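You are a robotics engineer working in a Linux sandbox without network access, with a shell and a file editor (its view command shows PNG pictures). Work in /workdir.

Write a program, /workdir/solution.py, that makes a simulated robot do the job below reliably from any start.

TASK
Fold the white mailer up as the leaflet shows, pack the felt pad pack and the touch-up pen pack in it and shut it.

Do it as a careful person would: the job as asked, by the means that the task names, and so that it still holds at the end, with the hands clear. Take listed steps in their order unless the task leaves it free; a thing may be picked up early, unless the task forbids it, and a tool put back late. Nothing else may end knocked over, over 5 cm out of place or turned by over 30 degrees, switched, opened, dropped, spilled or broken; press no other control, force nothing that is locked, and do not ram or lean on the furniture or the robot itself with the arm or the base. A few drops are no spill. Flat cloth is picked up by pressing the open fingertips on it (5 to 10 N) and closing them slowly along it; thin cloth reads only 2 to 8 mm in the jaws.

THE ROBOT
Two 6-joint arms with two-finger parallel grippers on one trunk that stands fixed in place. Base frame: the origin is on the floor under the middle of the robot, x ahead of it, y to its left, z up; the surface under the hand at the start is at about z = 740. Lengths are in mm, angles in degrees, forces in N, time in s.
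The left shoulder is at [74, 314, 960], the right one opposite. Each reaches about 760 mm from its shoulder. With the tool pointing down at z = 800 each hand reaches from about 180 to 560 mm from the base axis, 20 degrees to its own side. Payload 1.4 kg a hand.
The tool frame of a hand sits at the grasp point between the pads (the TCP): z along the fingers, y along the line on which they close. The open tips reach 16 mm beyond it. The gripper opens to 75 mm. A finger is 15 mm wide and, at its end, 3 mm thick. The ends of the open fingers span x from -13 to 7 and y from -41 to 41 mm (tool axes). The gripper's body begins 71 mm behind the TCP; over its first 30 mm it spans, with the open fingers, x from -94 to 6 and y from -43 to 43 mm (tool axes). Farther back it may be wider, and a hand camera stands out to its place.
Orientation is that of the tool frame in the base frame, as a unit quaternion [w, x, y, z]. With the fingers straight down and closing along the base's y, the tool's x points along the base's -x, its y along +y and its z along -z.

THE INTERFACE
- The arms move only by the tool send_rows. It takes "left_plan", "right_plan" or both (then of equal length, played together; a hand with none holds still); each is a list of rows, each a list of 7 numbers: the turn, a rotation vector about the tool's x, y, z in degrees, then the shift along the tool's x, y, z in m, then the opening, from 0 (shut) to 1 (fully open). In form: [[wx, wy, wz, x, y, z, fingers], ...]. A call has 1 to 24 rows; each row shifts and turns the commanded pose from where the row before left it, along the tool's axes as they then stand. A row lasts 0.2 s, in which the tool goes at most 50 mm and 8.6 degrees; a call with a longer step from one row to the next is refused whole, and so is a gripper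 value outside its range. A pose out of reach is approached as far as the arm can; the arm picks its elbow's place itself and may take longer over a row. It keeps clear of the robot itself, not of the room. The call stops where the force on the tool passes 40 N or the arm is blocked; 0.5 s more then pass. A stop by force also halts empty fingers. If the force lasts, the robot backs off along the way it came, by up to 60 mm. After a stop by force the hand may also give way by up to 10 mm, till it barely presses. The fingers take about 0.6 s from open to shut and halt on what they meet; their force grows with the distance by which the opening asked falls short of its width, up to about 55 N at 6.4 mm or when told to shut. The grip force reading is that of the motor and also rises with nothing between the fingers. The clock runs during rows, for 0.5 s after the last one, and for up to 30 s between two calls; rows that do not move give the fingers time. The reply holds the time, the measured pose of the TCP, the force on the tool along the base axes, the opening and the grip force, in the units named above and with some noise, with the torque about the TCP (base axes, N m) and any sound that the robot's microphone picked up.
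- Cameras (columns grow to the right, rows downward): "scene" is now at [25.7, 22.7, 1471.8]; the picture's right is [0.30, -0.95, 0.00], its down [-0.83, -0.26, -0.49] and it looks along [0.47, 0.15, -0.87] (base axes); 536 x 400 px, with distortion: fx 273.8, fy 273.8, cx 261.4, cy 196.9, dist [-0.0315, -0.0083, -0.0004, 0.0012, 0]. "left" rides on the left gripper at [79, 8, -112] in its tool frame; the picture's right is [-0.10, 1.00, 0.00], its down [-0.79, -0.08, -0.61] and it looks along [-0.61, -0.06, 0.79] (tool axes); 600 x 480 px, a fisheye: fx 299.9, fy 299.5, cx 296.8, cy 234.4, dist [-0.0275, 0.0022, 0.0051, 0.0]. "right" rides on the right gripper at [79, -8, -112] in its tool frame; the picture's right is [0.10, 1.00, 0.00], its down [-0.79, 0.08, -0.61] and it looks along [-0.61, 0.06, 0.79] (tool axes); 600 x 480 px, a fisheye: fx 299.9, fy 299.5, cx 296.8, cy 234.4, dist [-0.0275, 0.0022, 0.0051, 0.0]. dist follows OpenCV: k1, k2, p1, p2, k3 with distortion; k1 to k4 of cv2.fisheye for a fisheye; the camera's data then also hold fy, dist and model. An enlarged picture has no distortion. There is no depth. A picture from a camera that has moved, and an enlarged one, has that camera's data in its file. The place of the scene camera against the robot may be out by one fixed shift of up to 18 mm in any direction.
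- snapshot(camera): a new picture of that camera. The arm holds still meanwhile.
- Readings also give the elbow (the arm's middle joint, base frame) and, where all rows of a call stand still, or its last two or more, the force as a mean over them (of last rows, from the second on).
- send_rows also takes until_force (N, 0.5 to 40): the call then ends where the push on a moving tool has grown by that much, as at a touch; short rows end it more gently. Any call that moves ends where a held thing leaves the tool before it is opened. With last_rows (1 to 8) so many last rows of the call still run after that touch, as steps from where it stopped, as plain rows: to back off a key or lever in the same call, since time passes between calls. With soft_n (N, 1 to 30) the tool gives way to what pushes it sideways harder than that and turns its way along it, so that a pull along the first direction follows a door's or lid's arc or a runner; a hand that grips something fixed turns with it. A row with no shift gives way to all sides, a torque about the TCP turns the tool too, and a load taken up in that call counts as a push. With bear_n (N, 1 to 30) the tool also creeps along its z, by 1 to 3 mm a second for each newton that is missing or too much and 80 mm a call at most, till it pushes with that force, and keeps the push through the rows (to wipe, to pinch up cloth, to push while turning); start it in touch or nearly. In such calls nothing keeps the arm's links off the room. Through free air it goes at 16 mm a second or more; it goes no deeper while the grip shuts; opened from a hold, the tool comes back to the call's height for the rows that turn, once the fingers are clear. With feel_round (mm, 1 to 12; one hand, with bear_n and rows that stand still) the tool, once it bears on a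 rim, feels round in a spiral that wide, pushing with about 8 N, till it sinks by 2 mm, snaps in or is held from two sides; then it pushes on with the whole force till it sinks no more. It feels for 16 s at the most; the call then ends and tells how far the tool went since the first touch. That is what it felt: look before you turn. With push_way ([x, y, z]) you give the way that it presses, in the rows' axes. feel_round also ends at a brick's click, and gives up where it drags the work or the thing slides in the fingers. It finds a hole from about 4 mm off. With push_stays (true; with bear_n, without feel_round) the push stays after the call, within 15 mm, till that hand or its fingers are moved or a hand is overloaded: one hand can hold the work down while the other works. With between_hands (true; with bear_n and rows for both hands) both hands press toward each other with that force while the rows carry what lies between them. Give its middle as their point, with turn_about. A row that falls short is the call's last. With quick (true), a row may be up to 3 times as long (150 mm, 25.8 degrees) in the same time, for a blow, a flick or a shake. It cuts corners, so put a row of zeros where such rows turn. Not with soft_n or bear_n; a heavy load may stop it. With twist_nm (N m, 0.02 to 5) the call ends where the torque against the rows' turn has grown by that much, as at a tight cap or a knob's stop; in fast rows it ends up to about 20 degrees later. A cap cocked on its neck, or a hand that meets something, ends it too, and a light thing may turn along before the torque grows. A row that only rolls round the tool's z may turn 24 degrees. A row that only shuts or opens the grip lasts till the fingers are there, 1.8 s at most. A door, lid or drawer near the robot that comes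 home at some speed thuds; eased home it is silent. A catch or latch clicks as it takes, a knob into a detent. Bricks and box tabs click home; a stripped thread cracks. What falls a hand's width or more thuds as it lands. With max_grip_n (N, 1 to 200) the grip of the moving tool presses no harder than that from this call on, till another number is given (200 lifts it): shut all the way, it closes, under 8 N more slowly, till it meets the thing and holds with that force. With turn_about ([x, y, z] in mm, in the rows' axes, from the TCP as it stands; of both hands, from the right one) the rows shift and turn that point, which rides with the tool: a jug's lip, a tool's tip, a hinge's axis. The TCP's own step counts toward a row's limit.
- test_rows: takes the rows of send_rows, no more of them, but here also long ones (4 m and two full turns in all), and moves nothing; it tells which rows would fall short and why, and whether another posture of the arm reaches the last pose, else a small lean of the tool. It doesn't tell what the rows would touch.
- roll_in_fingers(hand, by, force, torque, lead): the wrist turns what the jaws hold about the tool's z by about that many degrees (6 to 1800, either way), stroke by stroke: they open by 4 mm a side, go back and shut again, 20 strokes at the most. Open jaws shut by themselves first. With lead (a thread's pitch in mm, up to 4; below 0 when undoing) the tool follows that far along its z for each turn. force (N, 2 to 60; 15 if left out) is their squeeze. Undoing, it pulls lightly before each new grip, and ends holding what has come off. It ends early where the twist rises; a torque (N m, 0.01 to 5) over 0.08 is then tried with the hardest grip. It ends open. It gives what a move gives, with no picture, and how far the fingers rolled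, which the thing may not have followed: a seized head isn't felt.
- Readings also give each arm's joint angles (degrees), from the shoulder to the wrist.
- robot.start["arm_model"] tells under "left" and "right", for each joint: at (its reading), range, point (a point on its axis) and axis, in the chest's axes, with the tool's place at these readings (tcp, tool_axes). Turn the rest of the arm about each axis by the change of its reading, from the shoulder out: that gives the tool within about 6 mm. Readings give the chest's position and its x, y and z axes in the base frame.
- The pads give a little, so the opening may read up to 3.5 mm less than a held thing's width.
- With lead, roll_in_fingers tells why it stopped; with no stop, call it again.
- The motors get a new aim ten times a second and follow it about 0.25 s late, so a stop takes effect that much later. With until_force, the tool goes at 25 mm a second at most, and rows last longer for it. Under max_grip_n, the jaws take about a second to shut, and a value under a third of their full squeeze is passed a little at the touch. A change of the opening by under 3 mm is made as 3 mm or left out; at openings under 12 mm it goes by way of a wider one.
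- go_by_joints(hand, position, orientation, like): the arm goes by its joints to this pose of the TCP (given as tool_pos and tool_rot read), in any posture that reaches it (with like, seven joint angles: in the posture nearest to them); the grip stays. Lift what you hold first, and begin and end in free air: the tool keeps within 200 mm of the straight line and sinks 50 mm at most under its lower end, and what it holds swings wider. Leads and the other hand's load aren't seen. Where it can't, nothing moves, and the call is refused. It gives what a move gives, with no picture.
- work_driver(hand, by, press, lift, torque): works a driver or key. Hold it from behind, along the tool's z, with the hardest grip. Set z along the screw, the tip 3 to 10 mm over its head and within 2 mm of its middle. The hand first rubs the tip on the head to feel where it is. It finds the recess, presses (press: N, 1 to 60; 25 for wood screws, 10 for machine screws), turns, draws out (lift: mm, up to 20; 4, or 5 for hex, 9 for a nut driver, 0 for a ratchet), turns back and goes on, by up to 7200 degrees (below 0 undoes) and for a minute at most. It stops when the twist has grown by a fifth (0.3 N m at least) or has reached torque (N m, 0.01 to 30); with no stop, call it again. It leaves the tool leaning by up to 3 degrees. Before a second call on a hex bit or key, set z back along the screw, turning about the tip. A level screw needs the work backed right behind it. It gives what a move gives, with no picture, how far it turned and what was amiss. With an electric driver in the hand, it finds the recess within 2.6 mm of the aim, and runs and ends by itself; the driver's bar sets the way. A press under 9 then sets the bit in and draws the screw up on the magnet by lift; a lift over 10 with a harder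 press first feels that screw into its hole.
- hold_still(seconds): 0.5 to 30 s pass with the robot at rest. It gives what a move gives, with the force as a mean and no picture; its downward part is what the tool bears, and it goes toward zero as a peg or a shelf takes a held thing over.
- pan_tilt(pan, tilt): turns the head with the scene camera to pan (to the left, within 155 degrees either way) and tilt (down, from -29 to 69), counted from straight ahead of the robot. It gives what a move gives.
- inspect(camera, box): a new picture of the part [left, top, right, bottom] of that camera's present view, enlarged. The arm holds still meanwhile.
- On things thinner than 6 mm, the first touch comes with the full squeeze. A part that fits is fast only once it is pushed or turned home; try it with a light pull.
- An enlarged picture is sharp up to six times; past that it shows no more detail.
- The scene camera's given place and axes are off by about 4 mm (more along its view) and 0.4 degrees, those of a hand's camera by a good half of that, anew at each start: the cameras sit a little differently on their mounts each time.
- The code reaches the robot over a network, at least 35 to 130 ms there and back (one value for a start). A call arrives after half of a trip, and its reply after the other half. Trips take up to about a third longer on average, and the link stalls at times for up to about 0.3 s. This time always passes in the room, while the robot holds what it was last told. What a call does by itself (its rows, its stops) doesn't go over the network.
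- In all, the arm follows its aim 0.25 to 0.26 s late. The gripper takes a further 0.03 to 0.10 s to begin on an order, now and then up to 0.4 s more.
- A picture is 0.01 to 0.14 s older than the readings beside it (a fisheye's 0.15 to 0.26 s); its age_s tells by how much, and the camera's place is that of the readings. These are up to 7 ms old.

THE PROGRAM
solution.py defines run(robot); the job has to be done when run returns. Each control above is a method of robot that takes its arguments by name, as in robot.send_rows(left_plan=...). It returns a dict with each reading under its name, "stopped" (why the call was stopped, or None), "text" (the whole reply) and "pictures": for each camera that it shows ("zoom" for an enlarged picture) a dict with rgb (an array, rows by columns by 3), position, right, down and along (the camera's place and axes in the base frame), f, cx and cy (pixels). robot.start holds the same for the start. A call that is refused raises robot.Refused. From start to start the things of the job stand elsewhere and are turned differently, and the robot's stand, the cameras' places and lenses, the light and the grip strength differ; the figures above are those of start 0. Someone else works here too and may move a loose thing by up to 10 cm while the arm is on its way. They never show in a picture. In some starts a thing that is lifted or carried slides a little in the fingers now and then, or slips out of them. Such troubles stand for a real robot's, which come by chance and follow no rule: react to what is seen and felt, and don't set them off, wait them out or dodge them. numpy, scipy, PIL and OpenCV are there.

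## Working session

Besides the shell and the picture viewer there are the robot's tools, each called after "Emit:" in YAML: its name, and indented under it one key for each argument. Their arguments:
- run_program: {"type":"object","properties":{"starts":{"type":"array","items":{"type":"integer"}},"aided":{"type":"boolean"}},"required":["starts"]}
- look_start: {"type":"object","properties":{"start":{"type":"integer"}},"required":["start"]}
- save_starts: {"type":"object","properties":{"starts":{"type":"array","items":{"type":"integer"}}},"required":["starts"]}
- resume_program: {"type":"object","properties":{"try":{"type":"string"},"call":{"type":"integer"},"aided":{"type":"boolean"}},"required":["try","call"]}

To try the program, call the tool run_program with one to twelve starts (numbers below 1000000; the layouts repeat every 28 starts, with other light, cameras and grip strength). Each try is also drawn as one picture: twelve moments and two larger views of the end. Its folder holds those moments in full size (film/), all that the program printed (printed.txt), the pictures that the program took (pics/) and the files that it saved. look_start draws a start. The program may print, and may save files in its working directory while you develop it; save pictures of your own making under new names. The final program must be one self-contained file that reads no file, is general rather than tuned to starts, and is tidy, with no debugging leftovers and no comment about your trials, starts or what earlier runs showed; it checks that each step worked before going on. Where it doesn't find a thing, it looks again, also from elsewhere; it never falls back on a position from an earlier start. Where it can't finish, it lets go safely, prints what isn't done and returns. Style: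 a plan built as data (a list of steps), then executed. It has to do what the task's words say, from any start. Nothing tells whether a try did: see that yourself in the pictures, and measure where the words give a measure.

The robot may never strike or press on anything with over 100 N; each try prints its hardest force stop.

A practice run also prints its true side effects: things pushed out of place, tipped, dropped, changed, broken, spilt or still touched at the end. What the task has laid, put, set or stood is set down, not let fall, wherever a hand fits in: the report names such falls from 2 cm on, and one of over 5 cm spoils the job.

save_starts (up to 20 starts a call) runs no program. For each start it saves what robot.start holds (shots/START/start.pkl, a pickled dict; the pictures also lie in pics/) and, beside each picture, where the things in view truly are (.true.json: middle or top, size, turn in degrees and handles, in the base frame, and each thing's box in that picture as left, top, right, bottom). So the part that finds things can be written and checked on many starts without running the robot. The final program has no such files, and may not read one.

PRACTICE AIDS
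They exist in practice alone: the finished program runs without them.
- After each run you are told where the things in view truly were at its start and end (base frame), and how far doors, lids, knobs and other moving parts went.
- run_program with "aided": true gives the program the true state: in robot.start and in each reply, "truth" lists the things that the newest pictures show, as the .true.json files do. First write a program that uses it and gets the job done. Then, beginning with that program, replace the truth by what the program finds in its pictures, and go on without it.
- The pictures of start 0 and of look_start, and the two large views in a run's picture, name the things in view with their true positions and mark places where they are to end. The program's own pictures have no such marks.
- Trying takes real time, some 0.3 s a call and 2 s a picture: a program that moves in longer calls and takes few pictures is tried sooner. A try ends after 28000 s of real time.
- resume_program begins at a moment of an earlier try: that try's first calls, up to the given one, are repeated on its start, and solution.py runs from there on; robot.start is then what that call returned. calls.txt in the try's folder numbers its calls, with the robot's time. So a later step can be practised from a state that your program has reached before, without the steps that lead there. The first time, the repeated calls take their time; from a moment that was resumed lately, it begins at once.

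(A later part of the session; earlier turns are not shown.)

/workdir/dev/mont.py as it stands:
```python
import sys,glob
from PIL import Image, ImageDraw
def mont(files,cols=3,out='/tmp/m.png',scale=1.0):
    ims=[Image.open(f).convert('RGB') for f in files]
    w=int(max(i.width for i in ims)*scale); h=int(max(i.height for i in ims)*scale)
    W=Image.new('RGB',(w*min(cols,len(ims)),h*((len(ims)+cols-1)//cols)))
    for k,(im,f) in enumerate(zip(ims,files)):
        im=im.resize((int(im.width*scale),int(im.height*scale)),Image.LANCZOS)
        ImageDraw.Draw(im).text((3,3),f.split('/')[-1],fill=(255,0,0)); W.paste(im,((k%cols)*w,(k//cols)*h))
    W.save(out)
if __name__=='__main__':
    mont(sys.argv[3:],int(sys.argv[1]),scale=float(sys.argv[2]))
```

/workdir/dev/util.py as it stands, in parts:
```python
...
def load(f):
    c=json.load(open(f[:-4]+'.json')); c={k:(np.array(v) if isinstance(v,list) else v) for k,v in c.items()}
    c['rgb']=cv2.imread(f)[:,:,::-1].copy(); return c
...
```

Emit:
run_program:
  starts: [6,12,3]

```text
start 6: the program crashed; ended at 4 s after 3 calls; force stops 0; side effects: none; picture: runs/004_start6/film.png
truly, at the start (base frame, mm): white mailer middle [450.0, -18.0, 741.0], turned -83.0 degrees; felt pad pack middle [523.0, -311.0, 748.0], turned -80.0 degrees; white mailer inside top [454.0, -18.0, 743.0], turned -83.0 degrees; touch-up pen pack middle [541.0, 303.0, 748.0], turned -81.0 degrees; white mailer right front ear middle [385.0, -139.0, 741.0], turned to -0.0 degrees (shut 90.0, open 0.0); white mailer front wall middle [370.0, -28.0, 741.0], turned to 0.0 degrees (shut 90.0, open 0.0); white mailer right outer wall middle [464.0, -140.0, 741.0], turned to -0.0 degrees (shut 90.0, open 0.0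); white mailer right wall top middle [468.0, -172.0, 741.0], turned to -0.0 degrees (shut 90.0, open 0.0); white mailer right inner wall middle [472.0, -203.0, 741.0], turned to -0.0 degrees (shut 90.0, open 0.0); white mailer left front ear middle [359.0, 84.0, 741.0], turned to -0.0 degrees (shut 90.0, open 0.0); white mailer right back ear middle [542.0, -121.0, 741.0], turned to 0.0 degrees (shut 90.0, open 0.0); white mailer back wall middle [530.0, -9.0, 741.0], turned to -0.0 degrees (shut 90.0, open 0.0); white mailer left outer wall middle [436.0, 103.0, 741.0], turned to -0.0 degrees (shut 90.0, open 0.0); white mailer left wall top middle [432.0, 135.0, 741.0], turned to -0.0 degrees (shut 90.0, open 0.0); white mailer left back ear middle [516.0, 102.0, 741.0], turned to 0.0 degrees (shut 90.0, open 0.0); white mailer right lid wing middle [621.0, -102.0, 741.0], turned to 0.0 degrees (shut 90.0, open 0.0)
truly, at the end (base frame, mm): white mailer middle [450.0, -18.0, 741.0], turned -83.0 degrees; felt pad pack middle [523.0, -311.0, 748.0], turned -80.0 degrees; white mailer inside top [454.0, -18.0, 743.0], turned -83.0 degrees; touch-up pen pack middle [541.0, 303.0, 748.0], turned -81.0 degrees; white mailer right inner wall middle [472.0, -203.0, 741.0], turned to -0.0 degrees (shut 90.0, open 0.0); white mailer right front ear middle [385.0, -139.0, 741.0], turned to -0.0 degrees (shut 90.0, open 0.0); white mailer left inner wall middle [429.0, 167.0, 741.0], turned to -0.0 degrees (shut 90.0, open 0.0); white mailer right wall top middle [468.0, -172.0, 741.0], turned to -0.0 degrees (shut 90.0, open 0.0); white mailer left wall top middle [432.0, 135.0, 741.0], turned to -0.0 degrees (shut 90.0, open 0.0); white mailer right outer wall middle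 [464.0, -140.0, 741.0], turned to -0.0 degrees (shut 90.0, open 0.0); white mailer left front ear middle [359.0, 84.0, 741.0], turned to -0.0 degrees (shut 90.0, open 0.0)
truly, parts that move: white mailer right front ear turns from 90 (shut) to 0 (open) degrees: -0 at the start, -0 to -0 on the way, -0 at the end; white mailer front wall turns from 90 (shut) to 0 (open) degrees: 0 at the start, 0 to 0 on the way, 0 at the end; white mailer right outer wall turns from 90 (shut) to 0 (open) degrees: -0 at the start, -0 to -0 on the way, -0 at the end; white mailer right wall top turns from 90 (shut) to 0 (open) degrees: -0 at the start, -0 to -0 on the way, -0 at the end; white mailer right inner wall turns from 90 (shut) to 0 (open) degrees: -0 at the start, -0 to -0 on the way, -0 at the end; white mailer left front ear turns from 90 (shut) to 0 (open) degrees: -0 at the start, -0 to -0 on the way, -0 at the end; white mailer right back ear turns from 90 (shut) to 0 (open) degrees: 0 at the start, 0 to 0 on the way, 0 at the end; white mailer back wall turns from 90 (shut) to 0 (open) degrees: -0 at the start, -0 to -0 on the way, -0 at the end
Traceback (most recent call last):
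  File "solution.py", line 60, in run
    c=np.array(truth(robot.start)['white mailer']['centre'])
               ~~~~~~~~~~~~~~~~~~^^^^^^^^^^^^^^^^
KeyError: 'white mailer'

start 12: the program crashed; ended at 4 s after 3 calls; force stops 0; side effects: none; picture: runs/004_start12/film.png
truly, at the start (base frame, mm): white mailer middle [414.0, 41.0, 741.0], turned -110.0 degrees; felt pad pack middle [382.0, -352.0, 748.0], turned -107.0 degrees; white mailer inside top [417.0, 39.0, 743.0], turned -110.0 degrees; touch-up pen pack middle [535.0, 360.0, 748.0], turned 144.0 degrees; white mailer front wall middle [338.0, 68.0, 741.0], turned to 0.0 degrees (shut 90.0, open 0.0); white mailer left front ear middle [378.0, 174.0, 741.0], turned to -0.0 degrees (shut 90.0, open 0.0); white mailer right front ear middle [301.0, -38.0, 741.0], turned to -0.0 degrees (shut 90.0, open 0.0); white mailer left outer wall middle [456.0, 156.0, 741.0], turned to -0.0 degrees (shut 90.0, open 0.0); white mailer right inner wall middle [350.0, -134.0, 741.0], turned to -0.0 degrees (shut 90.0, open 0.0); white mailer right wall top middle [361.0, -105.0, 741.0], turned to -0.0 degrees (shut 90.0, open 0.0); white mailer right outer wall middle [372.0, -74.0, 741.0], turned to -0.0 degrees (shut 90.0, open 0.0); white mailer left wall top middle [467.0, 186.0, 741.0], turned to -0.0 degrees (shut 90.0, open 0.0); white mailer left inner wall middle [478.0, 216.0, 741.0], turned to -0.0 degrees (shut 90.0, open 0.0); white mailer back wall middle [489.0, 13.0, 741.0], turned to -0.0 degrees (shut 90.0, open 0.0); white mailer left back ear middle [527.0, 119.0, 741.0], turned to 0.0 degrees (shut 90.0, open 0.0); white mailer right back ear middle [449.0, -92.0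, 741.0], turned to 0.0 degrees (shut 90.0, open 0.0)
truly, at the end (base frame, mm): white mailer middle [414.0, 41.0, 741.0], turned -110.0 degrees; felt pad pack middle [382.0, -352.0, 748.0], turned -107.0 degrees; white mailer inside top [417.0, 39.0, 743.0], turned -110.0 degrees; touch-up pen pack middle [535.0, 360.0, 748.0], turned 144.0 degrees; white mailer left front ear middle [378.0, 174.0, 741.0], turned to -0.0 degrees (shut 90.0, open 0.0); mailer leaflet middle [609.0, -375.0, 873.0], turned -80.0 degrees; white mailer right inner wall middle [350.0, -134.0, 741.0], turned to -0.0 degrees (shut 90.0, open 0.0); white mailer left inner wall middle [478.0, 216.0, 741.0], turned to -0.0 degrees (shut 90.0, open 0.0); white mailer left wall top middle [467.0, 186.0, 741.0], turned to -0.0 degrees (shut 90.0, open 0.0); white mailer right wall top middle [361.0, -105.0, 741.0], turned to -0.0 degrees (shut 90.0, open 0.0); white mailer left outer wall middle [456.0, 156.0, 741.0], turned to -0.0 degrees (shut 90.0, open 0.0); white mailer right outer wall middle [372.0, -74.0, 741.0], turned to -0.0 degrees (shut 90.0, open 0.0); white mailer front wall middle [338.0, 68.0, 741.0], turned to 0.0 degrees (shut 90.0, open 0.0); white mailer right back ear middle [449.0, -92.0, 741.0], turned to 0.0 degrees (shut 90.0, open 0.0)
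truly, parts that move: white mailer front wall turns from 90 (shut) to 0 (open) degrees: 0 at the start, 0 to 0 on the way, 0 at the end; white mailer left front ear turns from 90 (shut) to 0 (open) degrees: -0 at the start, -0 to -0 on the way, -0 at the end; white mailer right front ear turns from 90 (shut) to 0 (open) degrees: -0 at the start, -0 to -0 on the way, -0 at the end; white mailer left outer wall turns from 90 (shut) to 0 (open) degrees: -0 at the start, -0 to -0 on the way, -0 at the end; white mailer right inner wall turns from 90 (shut) to 0 (open) degrees: -0 at the start, -0 to -0 on the way, -0 at the end; white mailer right wall top turns from 90 (shut) to 0 (open) degrees: -0 at the start, -0 to -0 on the way, -0 at the end; white mailer right outer wall turns from 90 (shut) to 0 (open) degrees: -0 at the start, -0 to -0 on the way, -0 at the end; white mailer left wall top turns from 90 (shut) to 0 (open) degrees: -0 at the start, -0 to -0 on the way, -0 at the end
Traceback (most recent call last):
  File "solution.py", line 60, in run
    c=np.array(truth(robot.start)['white mailer']['centre'])
               ~~~~~~~~~~~~~~~~~~^^^^^^^^^^^^^^^^
KeyError: 'white mailer'

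start 3: the program crashed; ended at 4 s after 3 calls; force stops 0; side effects: none; picture: runs/004_start3/film.png
truly, at the start (base frame, mm): white mailer middle [491.0, -15.0, 741.0], turned -90.0 degrees; felt pad pack middle [324.0, -464.0, 748.0], turned 105.0 degrees; white mailer inside top [495.0, -15.0, 743.0], turned -90.0 degrees; touch-up pen pack middle [476.0, 286.0, 748.0], turned -143.0 degrees; white mailer left front ear middle [413.0, 98.0, 741.0], turned to -0.0 degrees (shut 90.0, open 0.0); white mailer right front ear middle [411.0, -127.0, 741.0], turned to -0.0 degrees (shut 90.0, open 0.0); white mailer right inner wall middle [490.0, -201.0, 741.0], turned to -0.0 degrees (shut 90.0, open 0.0); white mailer right wall top middle [490.0, -170.0, 741.0], turned to -0.0 degrees (shut 90.0, open 0.0); white mailer front wall middle [411.0, -15.0, 741.0], turned to 0.0 degrees (shut 90.0, open 0.0); white mailer right outer wall middle [490.0, -138.0, 741.0], turned to -0.0 degrees (shut 90.0, open 0.0); white mailer left outer wall middle [492.0, 107.0, 741.0], turned to -0.0 degrees (shut 90.0, open 0.0); white mailer left wall top middle [492.0, 140.0, 741.0], turned to -0.0 degrees (shut 90.0, open 0.0); white mailer left inner wall middle [492.0, 171.0, 741.0], turned to -0.0 degrees (shut 90.0, open 0.0); white mailer right back ear middle [569.0, -128.0, 741.0], turned to 0.0 degrees (shut 90.0, open 0.0); white mailer left back ear middle [571.0, 97.0, 741.0], turned to 0.0 degrees (shut 90.0, open 0.0); white mailer back wall middle [572.0, -16.0, 741.0], turned to -0.0 degrees (shut 90.0, open 0.0)
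truly, at the end (base frame, mm): white mailer middle [491.0, -15.0, 741.0], turned -90.0 degrees; felt pad pack middle [324.0, -464.0, 748.0], turned 105.0 degrees; white mailer inside top [495.0, -15.0, 743.0], turned -90.0 degrees; touch-up pen pack middle [476.0, 286.0, 748.0], turned -143.0 degrees; white mailer right inner wall middle [490.0, -201.0, 741.0], turned to -0.0 degrees (shut 90.0, open 0.0); mailer leaflet middle [643.0, -448.0, 873.0], turned -85.0 degrees; white mailer right front ear middle [411.0, -127.0, 741.0], turned to -0.0 degrees (shut 90.0, open 0.0); white mailer right wall top middle [490.0, -170.0, 741.0], turned to -0.0 degrees (shut 90.0, open 0.0); white mailer left inner wall middle [492.0, 171.0, 741.0], turned to -0.0 degrees (shut 90.0, open 0.0); white mailer right outer wall middle [490.0, -138.0, 741.0], turned to -0.0 degrees (shut 90.0, open 0.0); white mailer left front ear middle [413.0, 98.0, 741.0], turned to -0.0 degrees (shut 90.0, open 0.0)
truly, parts that move: white mailer left front ear turns from 90 (shut) to 0 (open) degrees: -0 at the start, -0 to -0 on the way, -0 at the end; white mailer right front ear turns from 90 (shut) to 0 (open) degrees: -0 at the start, -0 to -0 on the way, -0 at the end; white mailer right inner wall turns from 90 (shut) to 0 (open) degrees: -0 at the start, -0 to -0 on the way, -0 at the end; white mailer right wall top turns from 90 (shut) to 0 (open) degrees: -0 at the start, -0 to -0 on the way, -0 at the end; white mailer front wall turns from 90 (shut) to 0 (open) degrees: 0 at the start, 0 to 0 on the way, 0 at the end; white mailer right outer wall turns from 90 (shut) to 0 (open) degrees: -0 at the start, -0 to -0 on the way, -0 at the end; white mailer left outer wall turns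 from 90 (shut) to 0 (open) degrees: -0 at the start, -0 to -0 on the way, -0 at the end; white mailer left wall top turns from 90 (shut) to 0 (open) degrees: -0 at the start, -0 to -0 on the way, -0 at the end
Traceback (most recent call last):
  File "solution.py", line 60, in run
    c=np.array(truth(robot.start)['white mailer']['centre'])
               ~~~~~~~~~~~~~~~~~~^^^^^^^^^^^^^^^^
KeyError: 'white mailer'
```

Emit:
run_program:
  starts: [6,12]
  aided: true

```text
start 6: the program ran to its end; ended at 82 s after 117 calls; force stops 0; side effects: none; picture: runs/005_start6/film.png
truly, at the start (base frame, mm): white mailer middle [450.0, -18.0, 741.0], turned -83.0 degrees; felt pad pack middle [523.0, -311.0, 748.0], turned -80.0 degrees; white mailer inside top [454.0, -18.0, 743.0], turned -83.0 degrees; touch-up pen pack middle [541.0, 303.0, 748.0], turned -81.0 degrees; white mailer right front ear middle [385.0, -139.0, 741.0], turned to -0.0 degrees (shut 90.0, open 0.0); white mailer front wall middle [370.0, -28.0, 741.0], turned to 0.0 degrees (shut 90.0, open 0.0); white mailer right outer wall middle [464.0, -140.0, 741.0], turned to -0.0 degrees (shut 90.0, open 0.0); white mailer right wall top middle [468.0, -172.0, 741.0], turned to -0.0 degrees (shut 90.0, open 0.0); white mailer right inner wall middle [472.0, -203.0, 741.0], turned to -0.0 degrees (shut 90.0, open 0.0); white mailer left front ear middle [359.0, 84.0, 741.0], turned to -0.0 degrees (shut 90.0, open 0.0); white mailer right back ear middle [542.0, -121.0, 741.0], turned to 0.0 degrees (shut 90.0, open 0.0); white mailer back wall middle [530.0, -9.0, 741.0], turned to -0.0 degrees (shut 90.0, open 0.0); white mailer left outer wall middle [436.0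, 103.0, 741.0], turned to -0.0 degrees (shut 90.0, open 0.0); white mailer left wall top middle [432.0, 135.0, 741.0], turned to -0.0 degrees (shut 90.0, open 0.0); white mailer left back ear middle [516.0, 102.0, 741.0], turned to 0.0 degrees (shut 90.0, open 0.0); white mailer right lid wing middle [621.0, -102.0, 741.0], turned to 0.0 degrees (shut 90.0, open 0.0)
truly, at the end (base frame, mm): white mailer middle [450.0, -18.0, 741.0], turned -83.0 degrees; felt pad pack middle [523.0, -311.0, 748.0], turned -80.0 degrees; white mailer inside top [454.0, -18.0, 743.0], turned -83.0 degrees; touch-up pen pack middle [541.0, 303.0, 748.0], turned -81.0 degrees; white mailer right inner wall middle [472.0, -203.0, 741.0], turned to -0.0 degrees (shut 90.0, open 0.0); white mailer right front ear middle [385.0, -139.0, 741.0], turned to -0.0 degrees (shut 90.0, open 0.0); white mailer left inner wall middle [429.0, 167.0, 741.0], turned to -0.0 degrees (shut 90.0, open 0.0); white mailer right wall top middle [468.0, -172.0, 741.0], turned to -0.0 degrees (shut 90.0, open 0.0); white mailer left wall top middle [432.0, 135.0, 741.0], turned to -0.0 degrees (shut 90.0, open 0.0); white mailer right outer wall middle [464.0, -140.0, 741.0], turned to -0.0 degrees (shut 90.0, open 0.0); white mailer left front ear middle [359.0, 84.0, 741.0], turned to -0.0 degrees (shut 90.0, open 0.0)
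truly, parts that move: white mailer right front ear turns from 90 (shut) to 0 (open) degrees: -0 at the start, -0 to -0 on the way, -0 at the end; white mailer front wall turns from 90 (shut) to 0 (open) degrees: 0 at the start, 0 to 0 on the way, 0 at the end; white mailer right outer wall turns from 90 (shut) to 0 (open) degrees: -0 at the start, -0 to -0 on the way, -0 at the end; white mailer right wall top turns from 90 (shut) to 0 (open) degrees: -0 at the start, -0 to -0 on the way, -0 at the end; white mailer right inner wall turns from 90 (shut) to 0 (open) degrees: -0 at the start, -0 to -0 on the way, -0 at the end; white mailer left front ear turns from 90 (shut) to 0 (open) degrees: -0 at the start, -0 to -0 on the way, -0 at the end; white mailer right back ear turns from 90 (shut) to 0 (open) degrees: 0 at the start, 0 to 0 on the way, 0 at the end; white mailer back wall turns from 90 (shut) to 0 (open) degrees: -0 at the start, -0 to -0 on the way, -0 at the end
every row is in reach
every row is in reach

start 12: the program ran to its end; ended at 79 s after 117 calls; force stops 0; side effects: none; picture: runs/005_start12/film.png
truly, at the start (base frame, mm): white mailer middle [414.0, 41.0, 741.0], turned -110.0 degrees; felt pad pack middle [382.0, -352.0, 748.0], turned -107.0 degrees; white mailer inside top [417.0, 39.0, 743.0], turned -110.0 degrees; touch-up pen pack middle [535.0, 360.0, 748.0], turned 144.0 degrees; white mailer front wall middle [338.0, 68.0, 741.0], turned to 0.0 degrees (shut 90.0, open 0.0); white mailer left front ear middle [378.0, 174.0, 741.0], turned to -0.0 degrees (shut 90.0, open 0.0); white mailer right front ear middle [301.0, -38.0, 741.0], turned to -0.0 degrees (shut 90.0, open 0.0); white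 mailer left outer wall middle [456.0, 156.0, 741.0], turned to -0.0 degrees (shut 90.0, open 0.0); white mailer right inner wall middle [350.0, -134.0, 741.0], turned to -0.0 degrees (shut 90.0, open 0.0); white mailer right wall top middle [361.0, -105.0, 741.0], turned to -0.0 degrees (shut 90.0, open 0.0); white mailer right outer wall middle [372.0, -74.0, 741.0], turned to -0.0 degrees (shut 90.0, open 0.0); white mailer left wall top middle [467.0, 186.0, 741.0], turned to -0.0 degrees (shut 90.0, open 0.0); white mailer left inner wall middle [478.0, 216.0, 741.0], turned to -0.0 degrees (shut 90.0, open 0.0); white mailer back wall middle [489.0, 13.0, 741.0], turned to -0.0 degrees (shut 90.0, open 0.0); white mailer left back ear middle [527.0, 119.0, 741.0], turned to 0.0 degrees (shut 90.0, open 0.0); white mailer right back ear middle [449.0, -92.0, 741.0], turned to 0.0 degrees (shut 90.0, open 0.0)
truly, at the end (base frame, mm): white mailer middle [414.0, 41.0, 741.0], turned -110.0 degrees; felt pad pack middle [382.0, -352.0, 748.0], turned -107.0 degrees; white mailer inside top [417.0, 39.0, 743.0], turned -110.0 degrees; touch-up pen pack middle [535.0, 360.0, 748.0], turned 144.0 degrees; white mailer left front ear middle [378.0, 174.0, 741.0], turned to -0.0 degrees (shut 90.0, open 0.0); mailer leaflet middle [609.0, -375.0, 873.0], turned -80.0 degrees; white mailer right inner wall middle [350.0, -134.0, 741.0], turned to -0.0 degrees (shut 90.0, open 0.0); white mailer left inner wall middle [478.0, 216.0, 741.0], turned to -0.0 degrees (shut 90.0, open 0.0); white mailer left wall top middle [467.0, 186.0, 741.0], turned to -0.0 degrees (shut 90.0, open 0.0); white mailer right wall top middle [361.0, -105.0, 741.0], turned to -0.0 degrees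 (shut 90.0, open 0.0); white mailer left outer wall middle [456.0, 156.0, 741.0], turned to -0.0 degrees (shut 90.0, open 0.0); white mailer right outer wall middle [372.0, -74.0, 741.0], turned to -0.0 degrees (shut 90.0, open 0.0); white mailer front wall middle [338.0, 68.0, 741.0], turned to 0.0 degrees (shut 90.0, open 0.0); white mailer right back ear middle [449.0, -92.0, 741.0], turned to 0.0 degrees (shut 90.0, open 0.0)
truly, parts that move: white mailer front wall turns from 90 (shut) to 0 (open) degrees: 0 at the start, 0 to 0 on the way, 0 at the end; white mailer left front ear turns from 90 (shut) to 0 (open) degrees: -0 at the start, -0 to -0 on the way, -0 at the end; white mailer right front ear turns from 90 (shut) to 0 (open) degrees: -0 at the start, -0 to -0 on the way, -0 at the end; white mailer left outer wall turns from 90 (shut) to 0 (open) degrees: -0 at the start, -0 to -0 on the way, -0 at the end; white mailer right inner wall turns from 90 (shut) to 0 (open) degrees: -0 at the start, -0 to -0 on the way, -0 at the end; white mailer right wall top turns from 90 (shut) to 0 (open) degrees: -0 at the start, -0 to -0 on the way, -0 at the end; white mailer right outer wall turns from 90 (shut) to 0 (open) degrees: -0 at the start, -0 to -0 on the way, -0 at the end; white mailer left wall top turns from 90 (shut) to 0 (open) degrees: -0 at the start, -0 to -0 on the way, -0 at the end
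every row is in reach
every row is in reach
```

```bash
cd /workdir; ls runs; python3 dev/mont.py 6 0.5 $(ls runs/005_start6/pics/*_left.png | tail -12) $(ls runs/005_start6/pics/*_right.png | tail -12)
```

```text
002_start0
003_start3
004_start12
004_start3
004_start6
005_start12
005_start6
```

View /tmp/m.png

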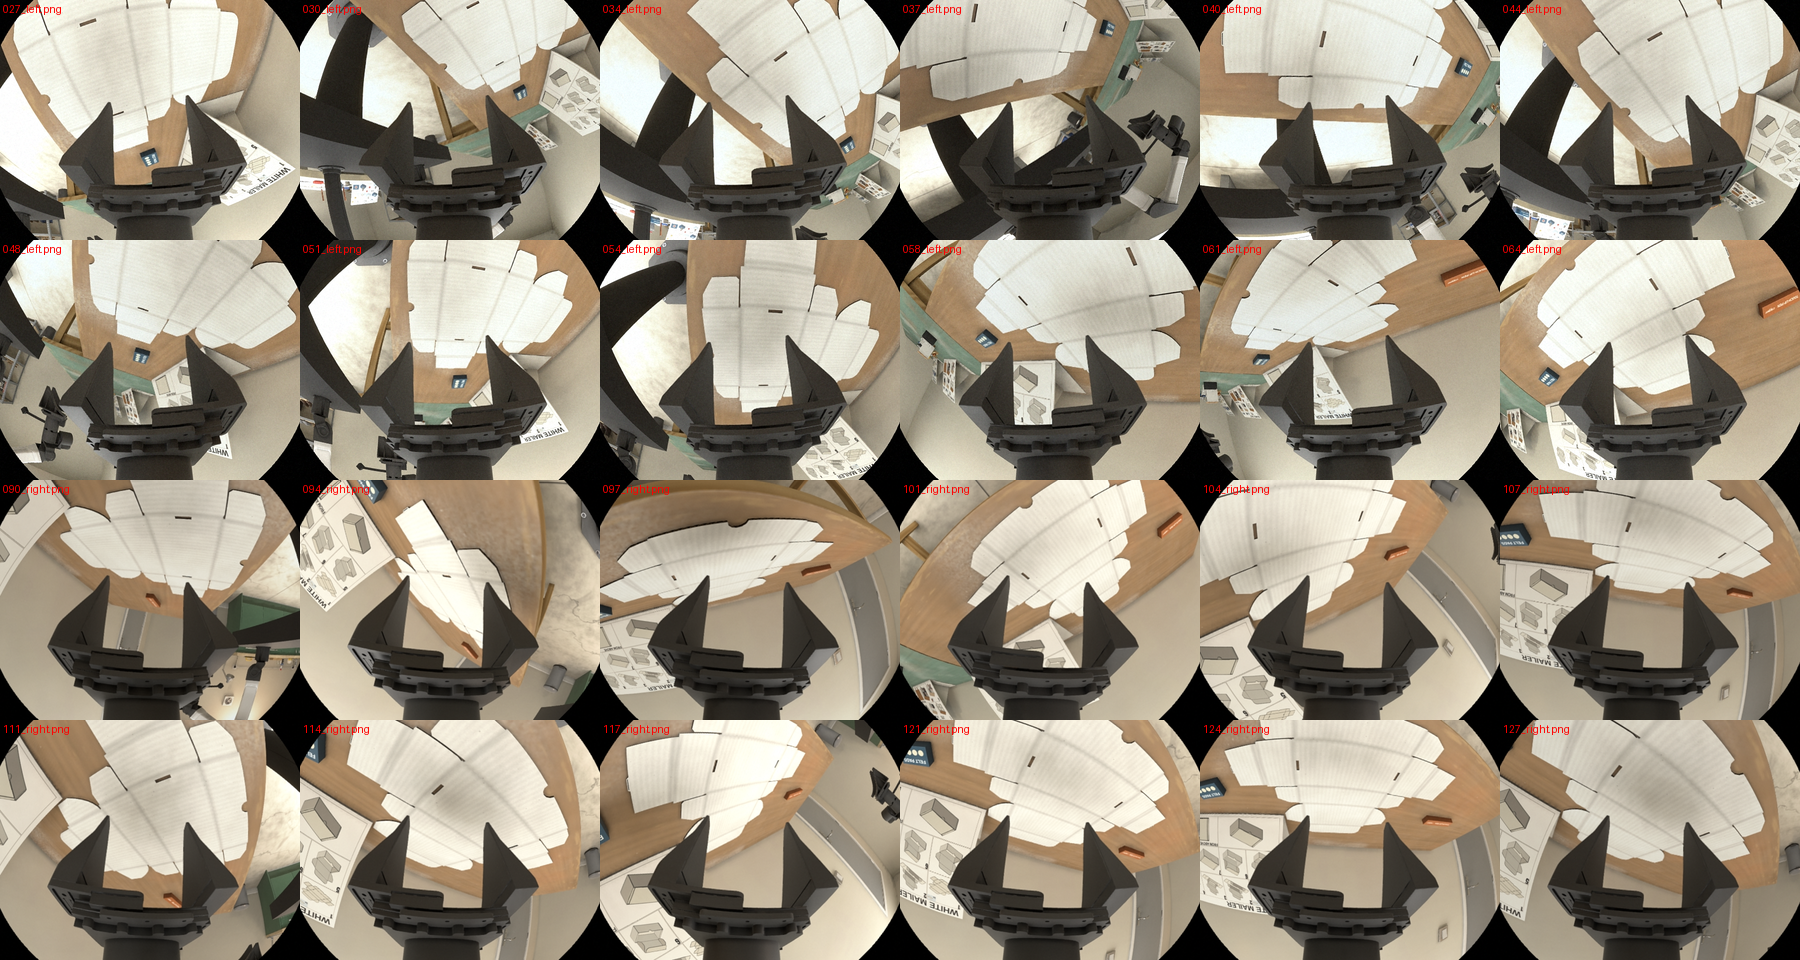

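```bash
cd /workdir/dev; cat > geo.py <<'EOF'
import itertools
import numpy as np
import cv2
from scipy.ndimage import map_coordinates
from scipy.spatial.transform import Rotation

HANDS = ('left', 'right')
DOWN = np.diag([-1., 1., -1.])


# ---------------------------------------------------------------- geometry
def rot(axis, deg):
    axis = np.asarray(axis, float)
    return turn(axis / np.linalg.norm(axis) * deg)


def turn(vec):
    """Rotation matrix of a rotation vector in degrees."""
    return cv2.Rodrigues(np.radians(np.asarray(vec, float)))[0]


def turn_of(R):
    return np.degrees(Rotation.from_matrix(R).as_rotvec())


def pose(p=(0, 0, 0), R=None):
    T = np.eye(4)
    T[:3, 3] = p
    if R is not None:
        T[:3, :3] = R
    return T


def inv(T):
    return pose(-T[:3, :3].T @ T[:3, 3], T[:3, :3].T)


def at(T, P):
    return np.asarray(P, float) @ T[:3, :3].T + T[:3, 3]


def hinge(point, axis, deg):
    R = rot(axis, deg)
    return pose(point - R @ point, R)


def unit(v):
    v = np.asarray(v, float)
    return v / (np.linalg.norm(v, axis=-1, keepdims=True) + 1e-12)


def wrap(deg):
    return (deg + 180) % 360 - 180


def gap(A, B):
    """Shift (mm) and turn (degrees), in base axes, that lead from pose A to pose B."""
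    return B[:3, 3] - A[:3, 3], turn_of(B[:3, :3] @ A[:3, :3].T)


def blend(A, B, t):
    d, w = gap(A, B)
    return pose(A[:3, 3] + d * t, turn(w * t) @ A[:3, :3])


def nudge(T, v):
    """Pose T shifted by v[:3] and turned about its own origin by v[3:], in base axes."""
    return pose(T[:3, 3] + v[:3], turn(v[3:]) @ T[:3, :3])


def tool(azimuth, dip, roll=0):
    """Fingers pointing along an azimuth, dipped below level; at roll 0 the camera is underneath."""
    return rot([0, 0, 1], azimuth) @ rot([0, 1, 0], dip - 90) @ DOWN @ rot([0, 0, 1], roll)


# ---------------------------------------------------------------- the mailer
# Its frame lies in the middle of the floor panel: x to the right, y toward the lid, z up.
CARD = 3.0


def mailer_panels():
    """name: (parent, point on the crease, crease axis, outline of the flat panel)"""
    def both(half):
        return half + [(-x, y) for x, y in half[::-1]]
    ear = [(89.5, 54.5), (133, 54.5), (136.6, 58), (136.6, 91.5), (111.5, 106), (89.5, 107.2)]
    wing = [(81, 112), (90, 113.3), (98, 116.5), (107, 122.8), (118, 135), (130.3, 153.5), (130.3, 184.5),
            (81, 202)]
    panels = {
        'floor': (None, (0, 0), (1, 0), both([(93, -51.5), (93, 51.5)])),
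        'front': ('floor', (0, -51.5), (-1, 0), both([(0, -98.4), (5.5, -99.9), (9.5, -103.9), (11, -109.4),
                                                      (90.1, -109.4), (90.1, -51.5)])),
        'back': ('floor', (0, 51.5), (1, 0), both([(90.1, 51.5), (90.1, 109.5)])),
        'lid': ('back', (0, 109.5), (1, 0), both([(82.4, 109.5), (82.4, 208.4)])),
        'tuck': ('lid', (0, 208.4), (1, 0), both([(77.1, 208.4), (77.1, 238), (75.5, 246), (71, 253.5),
                                                  (63.5, 258.2), (55, 259.8)])),
    }
    for tag, s in (('L', -1), ('R', 1)):
        for name, parent, x, outline in (
                ('front_ear', 'front', 89.5, [(x, -y) for x, y in ear]),
                ('back_ear', 'back', 89.5, ear),
                ('wing', 'lid', 81, wing),
                ('outer', 'floor', 93, [(93, -53), (151, -53), (151, 53), (93, 53)]),
                ('top', 'outer' + tag, 151, [(151, -49), (158, -48.7), (158, 48.7), (151, 49)]),
                ('inner', 'top' + tag, 158, [(158, -48.7), (212.9, -46), (212.9, -9.5), (215.7, -8), (215.7, 8),
                                             (212.9, 9.5), (212.9, 46), (158, 48.7)])):
            panels[name + tag] = (parent, (s * x, 0), (0, -s), [(s * u, v) for u, v in outline])
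    out = {}
    for name, (parent, point, axis, outline) in panels.items():
        outline = np.array(outline, float)
        if cv2.contourArea(outline.astype('f4'), True) < 0:
            outline = outline[::-1]
        out[name] = (parent, np.array([*point, 0.]), np.array([*axis, 0.]), outline)
    return out


PANELS = mailer_panels()
CREASES = [name for name in PANELS if name != 'floor']


def panel_poses(T, folds):
    """Pose of each panel's flat coordinates, for the floor's pose T and the folds in degrees."""
    poses = {'floor': T}
    for name in CREASES:
        parent, point, axis, _ = PANELS[name]
        poses[name] = poses[parent] @ hinge(point, axis, folds.get(name, 0))
    return poses


def edge_samples(step=4.0):
    """Points along the cut edges: (panel, place in the flat blank, outward normal)."""
    samples = []
    loops = [(name, p[3]) for name, p in PANELS.items()]
    loops += [('floor', np.array([(x - 2.2, -10.8), (x - 2.2, 10.8), (x + 2.2, 10.8), (x + 2.2, -10.8)]))
              for x in (-86.2, 86.2)]
    for k, (name, loop) in enumerate(loops):
        for a, b in zip(loop, np.roll(loop, -1, 0)):
            length = np.linalg.norm(b - a)
            if length < 4:
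                continue
            normal = np.array([b[1] - a[1], a[0] - b[0]]) / length
            n = max(1, round(length / step))
            for t in (np.arange(n) + .5) / n:
                p = a + (b - a) * t
                joined = k < len(PANELS) and any(
                    cv2.pointPolygonTest(other[3].astype('f4'), tuple(p + normal * .7), False) >= 0
                    for other in PANELS.values())
                if not joined:
                    samples.append((list(PANELS).index(name), (*p, 0), (*normal, 0)))
    return [np.array(column) for column in zip(*samples)]


EDGE_PANEL, EDGE_POINT, EDGE_NORMAL = edge_samples()


# ---------------------------------------------------------------- cameras
def camera_pose(pic):
    return pose(pic['position'], Rotation.from_matrix(np.c_[pic['right'], pic['down'], pic['along']]).as_matrix())


def project(pic, C, P):
    """Pixels of base points P in a picture whose camera stands at pose C."""
    x, y, z = np.moveaxis(at(inv(C), P), -1, 0)
    if pic.get('model') == 'fisheye':
        r = np.hypot(x, y) + 1e-9
        t = np.arctan2(r, z)
        k = pic['dist']
        g = t * (1 + k[0] * t ** 2 + k[1] * t ** 4 + k[2] * t ** 6 + k[3] * t ** 8) / r
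        x, y = x * g, y * g
    else:
        z = np.maximum(z, 1)
        x, y = x / z, y / z
        if 'dist' in pic:
            k1, k2, p1, p2, k3 = pic['dist']
            r2 = np.minimum(x * x + y * y, 2.5)
            g = 1 + k1 * r2 + k2 * r2 ** 2 + k3 * r2 ** 3
            x, y = x * g + 2 * p1 * x * y + p2 * (r2 + 2 * x * x), y * g + p1 * (r2 + 2 * y * y) + 2 * p2 * x * y
    return np.stack([x * pic['f'] + pic['cx'], y * pic.get('fy', pic['f']) + pic['cy']], -1)


def rays(pic, C, uv):
    """Unit directions, in base axes, of the pixels uv."""
    uv = np.asarray(uv, float).reshape(-1, 1, 2)
    K = np.array([[pic['f'], 0, pic['cx']], [0, pic.get('fy', pic['f']), pic['cy']], [0, 0, 1]])
    undo = cv2.fisheye.undistortPoints if pic.get('model') == 'fisheye' else cv2.undistortPoints
    xy = undo(uv, K, np.array(pic.get('dist', [0.] * 5), float))[:, 0]
    return unit(np.c_[xy, np.ones(len(xy))]) @ C[:3, :3].T


def on_level(pic, C, uv, z):
    d = rays(pic, C, uv)
    return C[:3, 3] + d * ((z - C[2, 3]) / d[:, 2:])


def sample(image, uv):
    return map_coordinates(image, [uv[..., 1], uv[..., 0]], order=1, mode='nearest')
EOF
cat > cal1.py <<'EOF'
from geo import *
import pickle,sys
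from scipy.optimize import least_squares
np.set_printoptions(precision=1,suppress=True,linewidth=170)
def fitflat(pic,f,x0,sig,reach=(40,25,14,8,4,3,3)):
    # f(x)->(C,T)
    g=cv2.GaussianBlur(pic['rgb'][:,:,2].astype('f4'),(0,0),.7); x=np.array(x0,float)
    dark=cv2.dilate(cv2.erode((pic['rgb'].max(2)<85).astype('u1'),np.ones((7,7))),np.ones((15,15))).astype('f4')
    P=EDGE_POINT+[0,0,1.5]; H,W=g.shape
    for R in reach:
        C,T=f(x); uv=project(pic,C,at(T,P)); tan=unit(project(pic,C,at(T,P+np.cross([0,0,1],EDGE_NORMAL)))-uv)
        n=np.c_[tan[:,1],-tan[:,0]]; n*=np.sign(((project(pic,C,at(T,P+EDGE_NORMAL))-uv)*n).sum(1))[:,None]
        s=np.arange(-R-1,R+1.1,.5); prof=sample(g,uv[:,None]+n[:,None]*s[None,:,None])
        d=prof[:,:-4]-prof[:,4:]; d=d*(prof[:,:-4]>110); ss=s[2:-2]
        k=np.argmax(d*np.exp(-.5*(ss/R)**2),1); k=np.clip(k,1,len(ss)-2); i=np.arange(len(k))
        a,b,c=d[i,k-1],d[i,k],d[i,k+1]; off=ss[k]+.5*np.clip(.5*(a-c)/(a-2*b+c-1e-6),-1,1)
        tg=uv+n*off[:,None]
        ok=(b>20)&(uv[:,0]>4)&(uv[:,0]<W-4)&(uv[:,1]>4)&(uv[:,1]<H-4)&(sample(dark,tg)<.1)&(sample(dark,uv)<.1)
        def res(x):
            C,T=f(x); return np.r_[((project(pic,C,at(T,P[ok]))-tg[ok])*n[ok]).sum(1),(x-x0)/sig*.3]
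        r=least_squares(res,x,loss='cauchy',f_scale=max(.4,R/6),max_nfev=8); x=r.x
    e=r.fun[:ok.sum()]
    return x,ok.sum(),np.median(abs(e)),(abs(e)<1).mean()
if __name__=='__main__':
  for run in sys.argv[1:]:
    st,z,log=pickle.load(open(f'../runs/{run}/log.pkl','rb'))
    th=[t for t in st['truth'] if t['name'].startswith('white')]
    nm={'front wall':(0,-51.5),'back wall':(0,51.5),'left outer wall':(-93,0),'right outer wall':(93,0),'left wall top':(-151,0),'right wall top':(151,0),'left inner wall':(-158,0),'right inner wall':(158,0)}
    A=[(nm[t['name'][13:]],t['pivot'][:2]) for t in th if t['name'][13:] in nm]+[((0,0),th[0]['centre'][:2])]
    r=least_squares(lambda x:np.ravel([at(pose([x[0],x[1],0],rot([0,0,1],x[2])),[*a,0])[:2]-b for a,b in A]),[*th[0]['centre'][:2],th[0]['yaw']])
    T=pose([*r.x[:2],741.4],rot([0,0,1],r.x[2])); print(r.x,np.abs(r.fun).max())
    print('scene',fitflat(z,lambda x:(nudge(camera_pose(z),x),T),np.zeros(6),np.array([10,10,10,.4,.4,.4])))
    out=[]
    for h,cmd,rd,pic in log:
        C0=camera_pose(pic); q=rd[h+'_tool_rot']; M=pose(rd[h+'_tool_pos'],Rotation.from_quat([*q[1:],q[0]]).as_matrix())
        X=inv(M)@C0
        x,n,e,fr=fitflat(pic,lambda x:(nudge(M,x)@X,T),np.zeros(6),np.array([8,8,8,4,4,4.]))
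        print(h[0],np.delete(rd[h+'_joint angles'],2).round(),'d',x[:3],'w',x[3:],'wt',M[:3,:3].T@x[3:],n,'%.2f %.2f'%(e,fr))
        out.append((h,rd,M,nudge(M,x),e,fr,cmd))
    pickle.dump((st['arm_model'],out),open(f'/tmp/{run}.pkl','wb'))
EOF
python3 cal1.py 005_start6; python3 cal1.py 005_start12 | head -8
```

```text
[450.1 -18.3 -83.4] 0.7537539254414583
scene (array([-6.8,  6.4,  4.1,  0.2, -0.5,  0.2]), np.int64(528), np.float64(0.16673023120853533), np.float64(0.9848484848484849))
l [29. 74. 17. 87. 89. 49.] d [14.  -9.9 17.9] w [-4.2 -5.3 -3.8] wt [ 5.8 -3.4  3.9] 385 0.27 0.97
l [37. 45. 74. 50. 91. 43.] d [-5.2 -0.7  8.6] w [-3.9 -3.9 -3.8] wt [ 4.9 -2.9  3.5] 448 0.27 0.97
l [ 39.  16. 110.  34. 103.  41.] d [-2.8 -4.5  0.6] w [-0.9 -1.5 -3.8] wt [ 2.5 -1.2  3.2] 486 0.19 0.95
l [ 38.  61.  35.  75.  94. -13.] d [ 4.1 -8.4  5. ] w [-2.8 -2.8 -3.8] wt [-0.  -4.3  3.4] 367 0.22 0.99
l [ 34.  23. 125. -13. 101. -60.] d [-3.2 -5.9  9.3] w [ 0.7 -3.1 -3.7] wt [-2.1 -2.3  3.8] 434 0.15 0.98
l [ 31.  21. 131. -21.  93. -27.] d [-3.1 -3.8 10.6] w [ 1.2 -3.9 -3.8] wt [-0.5 -3.   4.6] 419 0.14 0.97
l [ 40.  51.  62.  50.  96. -43.] d [ 0.9 -6.5  0.7] w [-1.5 -2.2 -3.8] wt [-1.4 -2.8  3.4] 313 0.17 0.99
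l [ 33.  12. 114.  36.  66. -71.] d [  1.  -10.3   4.8] w [-2.2 -4.4 -3.5] wt [-2.7 -1.5  5.1] 324 0.12 0.99
l [ 38.  31. 101.  45.  86. -77.] d [-1.1 -9.   0.7] w [-3.2 -2.4 -3.5] wt [-3.2 -2.2  3.7] 324 0.11 0.99
l [  32.   16.  135.   -5.   56. -105.] d [-5.7 -7.1 11.4] w [-1.9 -5.2 -3.2] wt [-2.7 -0.1  5.8] 260 0.19 0.98
l [  35.   26.  110.   32.   76. -112.] d [-2.4 -9.   4.6] w [-3.2 -3.4 -3.6] wt [-3.9  0.1  4.4] 309 0.19 0.98
l [ 41.  36.  89.  47.  88. -63.] d [-0.5 -7.9 -1. ] w [-2.5 -2.1 -4.1] wt [-2.2 -2.4  4.2] 328 0.13 0.99
l [ 30.  56.  48.  64.  63. -23.] d [ 0.2 -4.2  0. ] w [-2.3 -4.4 -3.9] wt [-0.4 -2.7  5.7] 335 0.22 0.99
l [ 38.  31.  86.  49.  84. -28.] d [-1.1 -7.9 -1.5] w [-1.9 -2.3 -4. ] wt [-0.3 -2.7  4.2] 435 0.21 0.97
l [ 38.  43.  78.  59.  90. -34.] d [-0.8 -9.1 -1.6] w [-2.8 -1.9 -3.7] wt [-0.9 -3.3  3.7] 376 0.18 0.96
l [30. 53. 63. 43. 71. 16.] d [-2.  -2.   1.8] w [-1.4 -4.  -4.5] wt [ 1.5 -2.2  5.6] 346 0.23 0.99
l [ 36.  14. 123.   6. 104.   6.] d [-1.3 -5.   5.7] w [-0.1 -1.9 -3.9] wt [ 1.7 -2.3  3.2] 474 0.20 0.96
l [30. 60. 41. 77. 91. 15.] d [ 5.1 -6.9  3.7] w [-3.  -3.4 -4. ] wt [ 2.  -4.1  3.9] 389 0.23 0.96
r [ 38.  18. 112.  14. 112.  63.] d [ 2.7 -6.1 -9.7] w [0.7 2.4 0.3] wt [0.6 2.4 0.3] 391 0.19 0.97
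r [ 22.  23. 131. -20.  85.  43.] d [ 3.  -3.8 -5.1] w [0.9 1.9 0.1] wt [0.1 1.8 1.1] 382 0.16 0.93
r [31. 38. 96. 18. 95.  2.] d [ 1.4 -4.2 -8.7] w [ 1.6  2.  -0. ] wt [-2.1  1.   1.1] 364 0.21 0.98
r [ 33.  36.  99.  16. 100. -14.] d [  1.3  -4.7 -10.5] w [ 1.3  2.2 -0.2] wt [-2.1  0.8  1.1] 345 0.16 0.98
r [ 38.  58.  54.  66.  89. -56.] d [ -1.3  -6.9 -10.3] w [ 1.1  2.2 -1.6] wt [-2.  -1.2  1.8] 352 0.14 0.99
r [ 26.  29. 101.  41.  65.  -1.] d [ 0.5 -0.5 -3.7] w [ 1.   1.8 -0.7] wt [-1.6  0.6  1.4] 373 0.20 0.96
r [ 20.  27. 104.  20.  66. -55.] d [-2.1 -0.7 -5.9] w [1.6 2.2 0. ] wt [-1.9 -1.1  1.6] 448 0.13 0.98
r [ 40.  14. 149. -26. 114. -34.] d [  4.3  -1.6 -10.9] w [0.8 2.3 1.2] wt [-2.7 -0.2 -0. ] 376 0.15 0.91
r [ 40.  18. 139. -24.  93.  31.] d [ 3.8 -6.2 -8.5] w [-0.   1.8  0.8] wt [-0.4  1.9  0.2] 451 0.17 0.95
r [ 31.  19. 109.  31.  92.  65.] d [ 1.6 -3.8 -7. ] w [ 0.9  1.5 -0.1] wt [0.2 1.6 0.6] 434 0.25 0.95
r [20. 37. 92. 22. 56. 16.] d [ 0.5 -3.5 -3.1] w [ 1.3  2.  -0.6] wt [-1.3  0.7  2. ] 337 0.16 0.98
r [ 33.  18. 119.   6.  98.   9.] d [ 1.4 -2.4 -9.1] w [1.1 2.2 0.5] wt [-1.8  1.6  0.7] 472 0.17 0.95
r [ 30.  46.  72.  51.  92. -35.] d [-1.4 -2.9 -9. ] w [ 1.5  2.  -1.2] wt [-2.2 -0.3  1.6] 377 0.15 0.99
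r [ 33.  32. 104.  19.  97. -10.] d [ 1.1 -4.3 -9.1] w [0.9 2.2 0.1] wt [-2.   1.   0.6] 381 0.16 0.97
r [ 5. 38. 90. 39. 44. -7.] d [ 1.5 -0.7  0.4] w [ 1.9  1.3 -0.9] wt [-1.7 -0.4  1.7] 413 0.17 0.97
r [ 34.  27. 100.  27.  98.   3.] d [ 0.8 -3.2 -9.4] w [1.4 2.2 0. ] wt [-2.1  1.3  0.9] 400 0.17 0.96
r [ 38.  21. 104.  24. 100.  24.] d [  2.2  -4.6 -10. ] w [0.7 2.  0.2] wt [-1.   1.8  0.6] 453 0.17 0.96
r [ 37.  34. 100.  21.  98.  -7.] d [ 0.1 -3.8 -8.9] w [ 1.1  2.1 -0.4] wt [-1.9  1.   1.2] 373 0.14 0.98
[ 413.8   40.7 -110.1] 0.5427975577426309
scene (array([12.7,  5.2, -3.9, -0.2,  0.1, -0.1]), np.int64(528), np.float64(0.15321253424257963), np.float64(0.9810606060606061))
l [24. 48. 67. 62. 89. 44.] d [ 3.4  2.4 -0.1] w [ 1.  -1.4 -2.8] wt [-0.4 -1.5  2.8] 344 0.16 0.99
l [32. 31. 96. 42. 90. 39.] d [5.6 2.6 0.6] w [ 1.2 -1.5 -2.5] wt [-0.6 -1.3  2.8] 413 0.22 0.96
l [ 34.   3. 126.  31. 102.  36.] d [5.3 0.8 2.7] w [ 1.6 -1.3 -2.2] wt [-0.5 -1.3  2.7] 480 0.18 0.94
l [ 35.  40.  75.  57.  93. -16.] d [ 6.9 -2.5  2.3] w [ 1.  -2.  -2.1] wt [-1.8 -0.7  2.3] 359 0.20 0.99
l [ 28.  12. 141. -19.  97. -64.] d [ 1.  -6.8  7.6] w [ 2.2 -1.5 -1.6] wt [-0.9  0.4  2.9] 437 0.18 0.96
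l [ 24.  11. 146. -26.  88. -32.] d [ 3.1 -3.5  8.3] w [ 2.6 -2.2 -1.4] wt [-1.3 -0.1  3.5] 442 0.17 0.94
```

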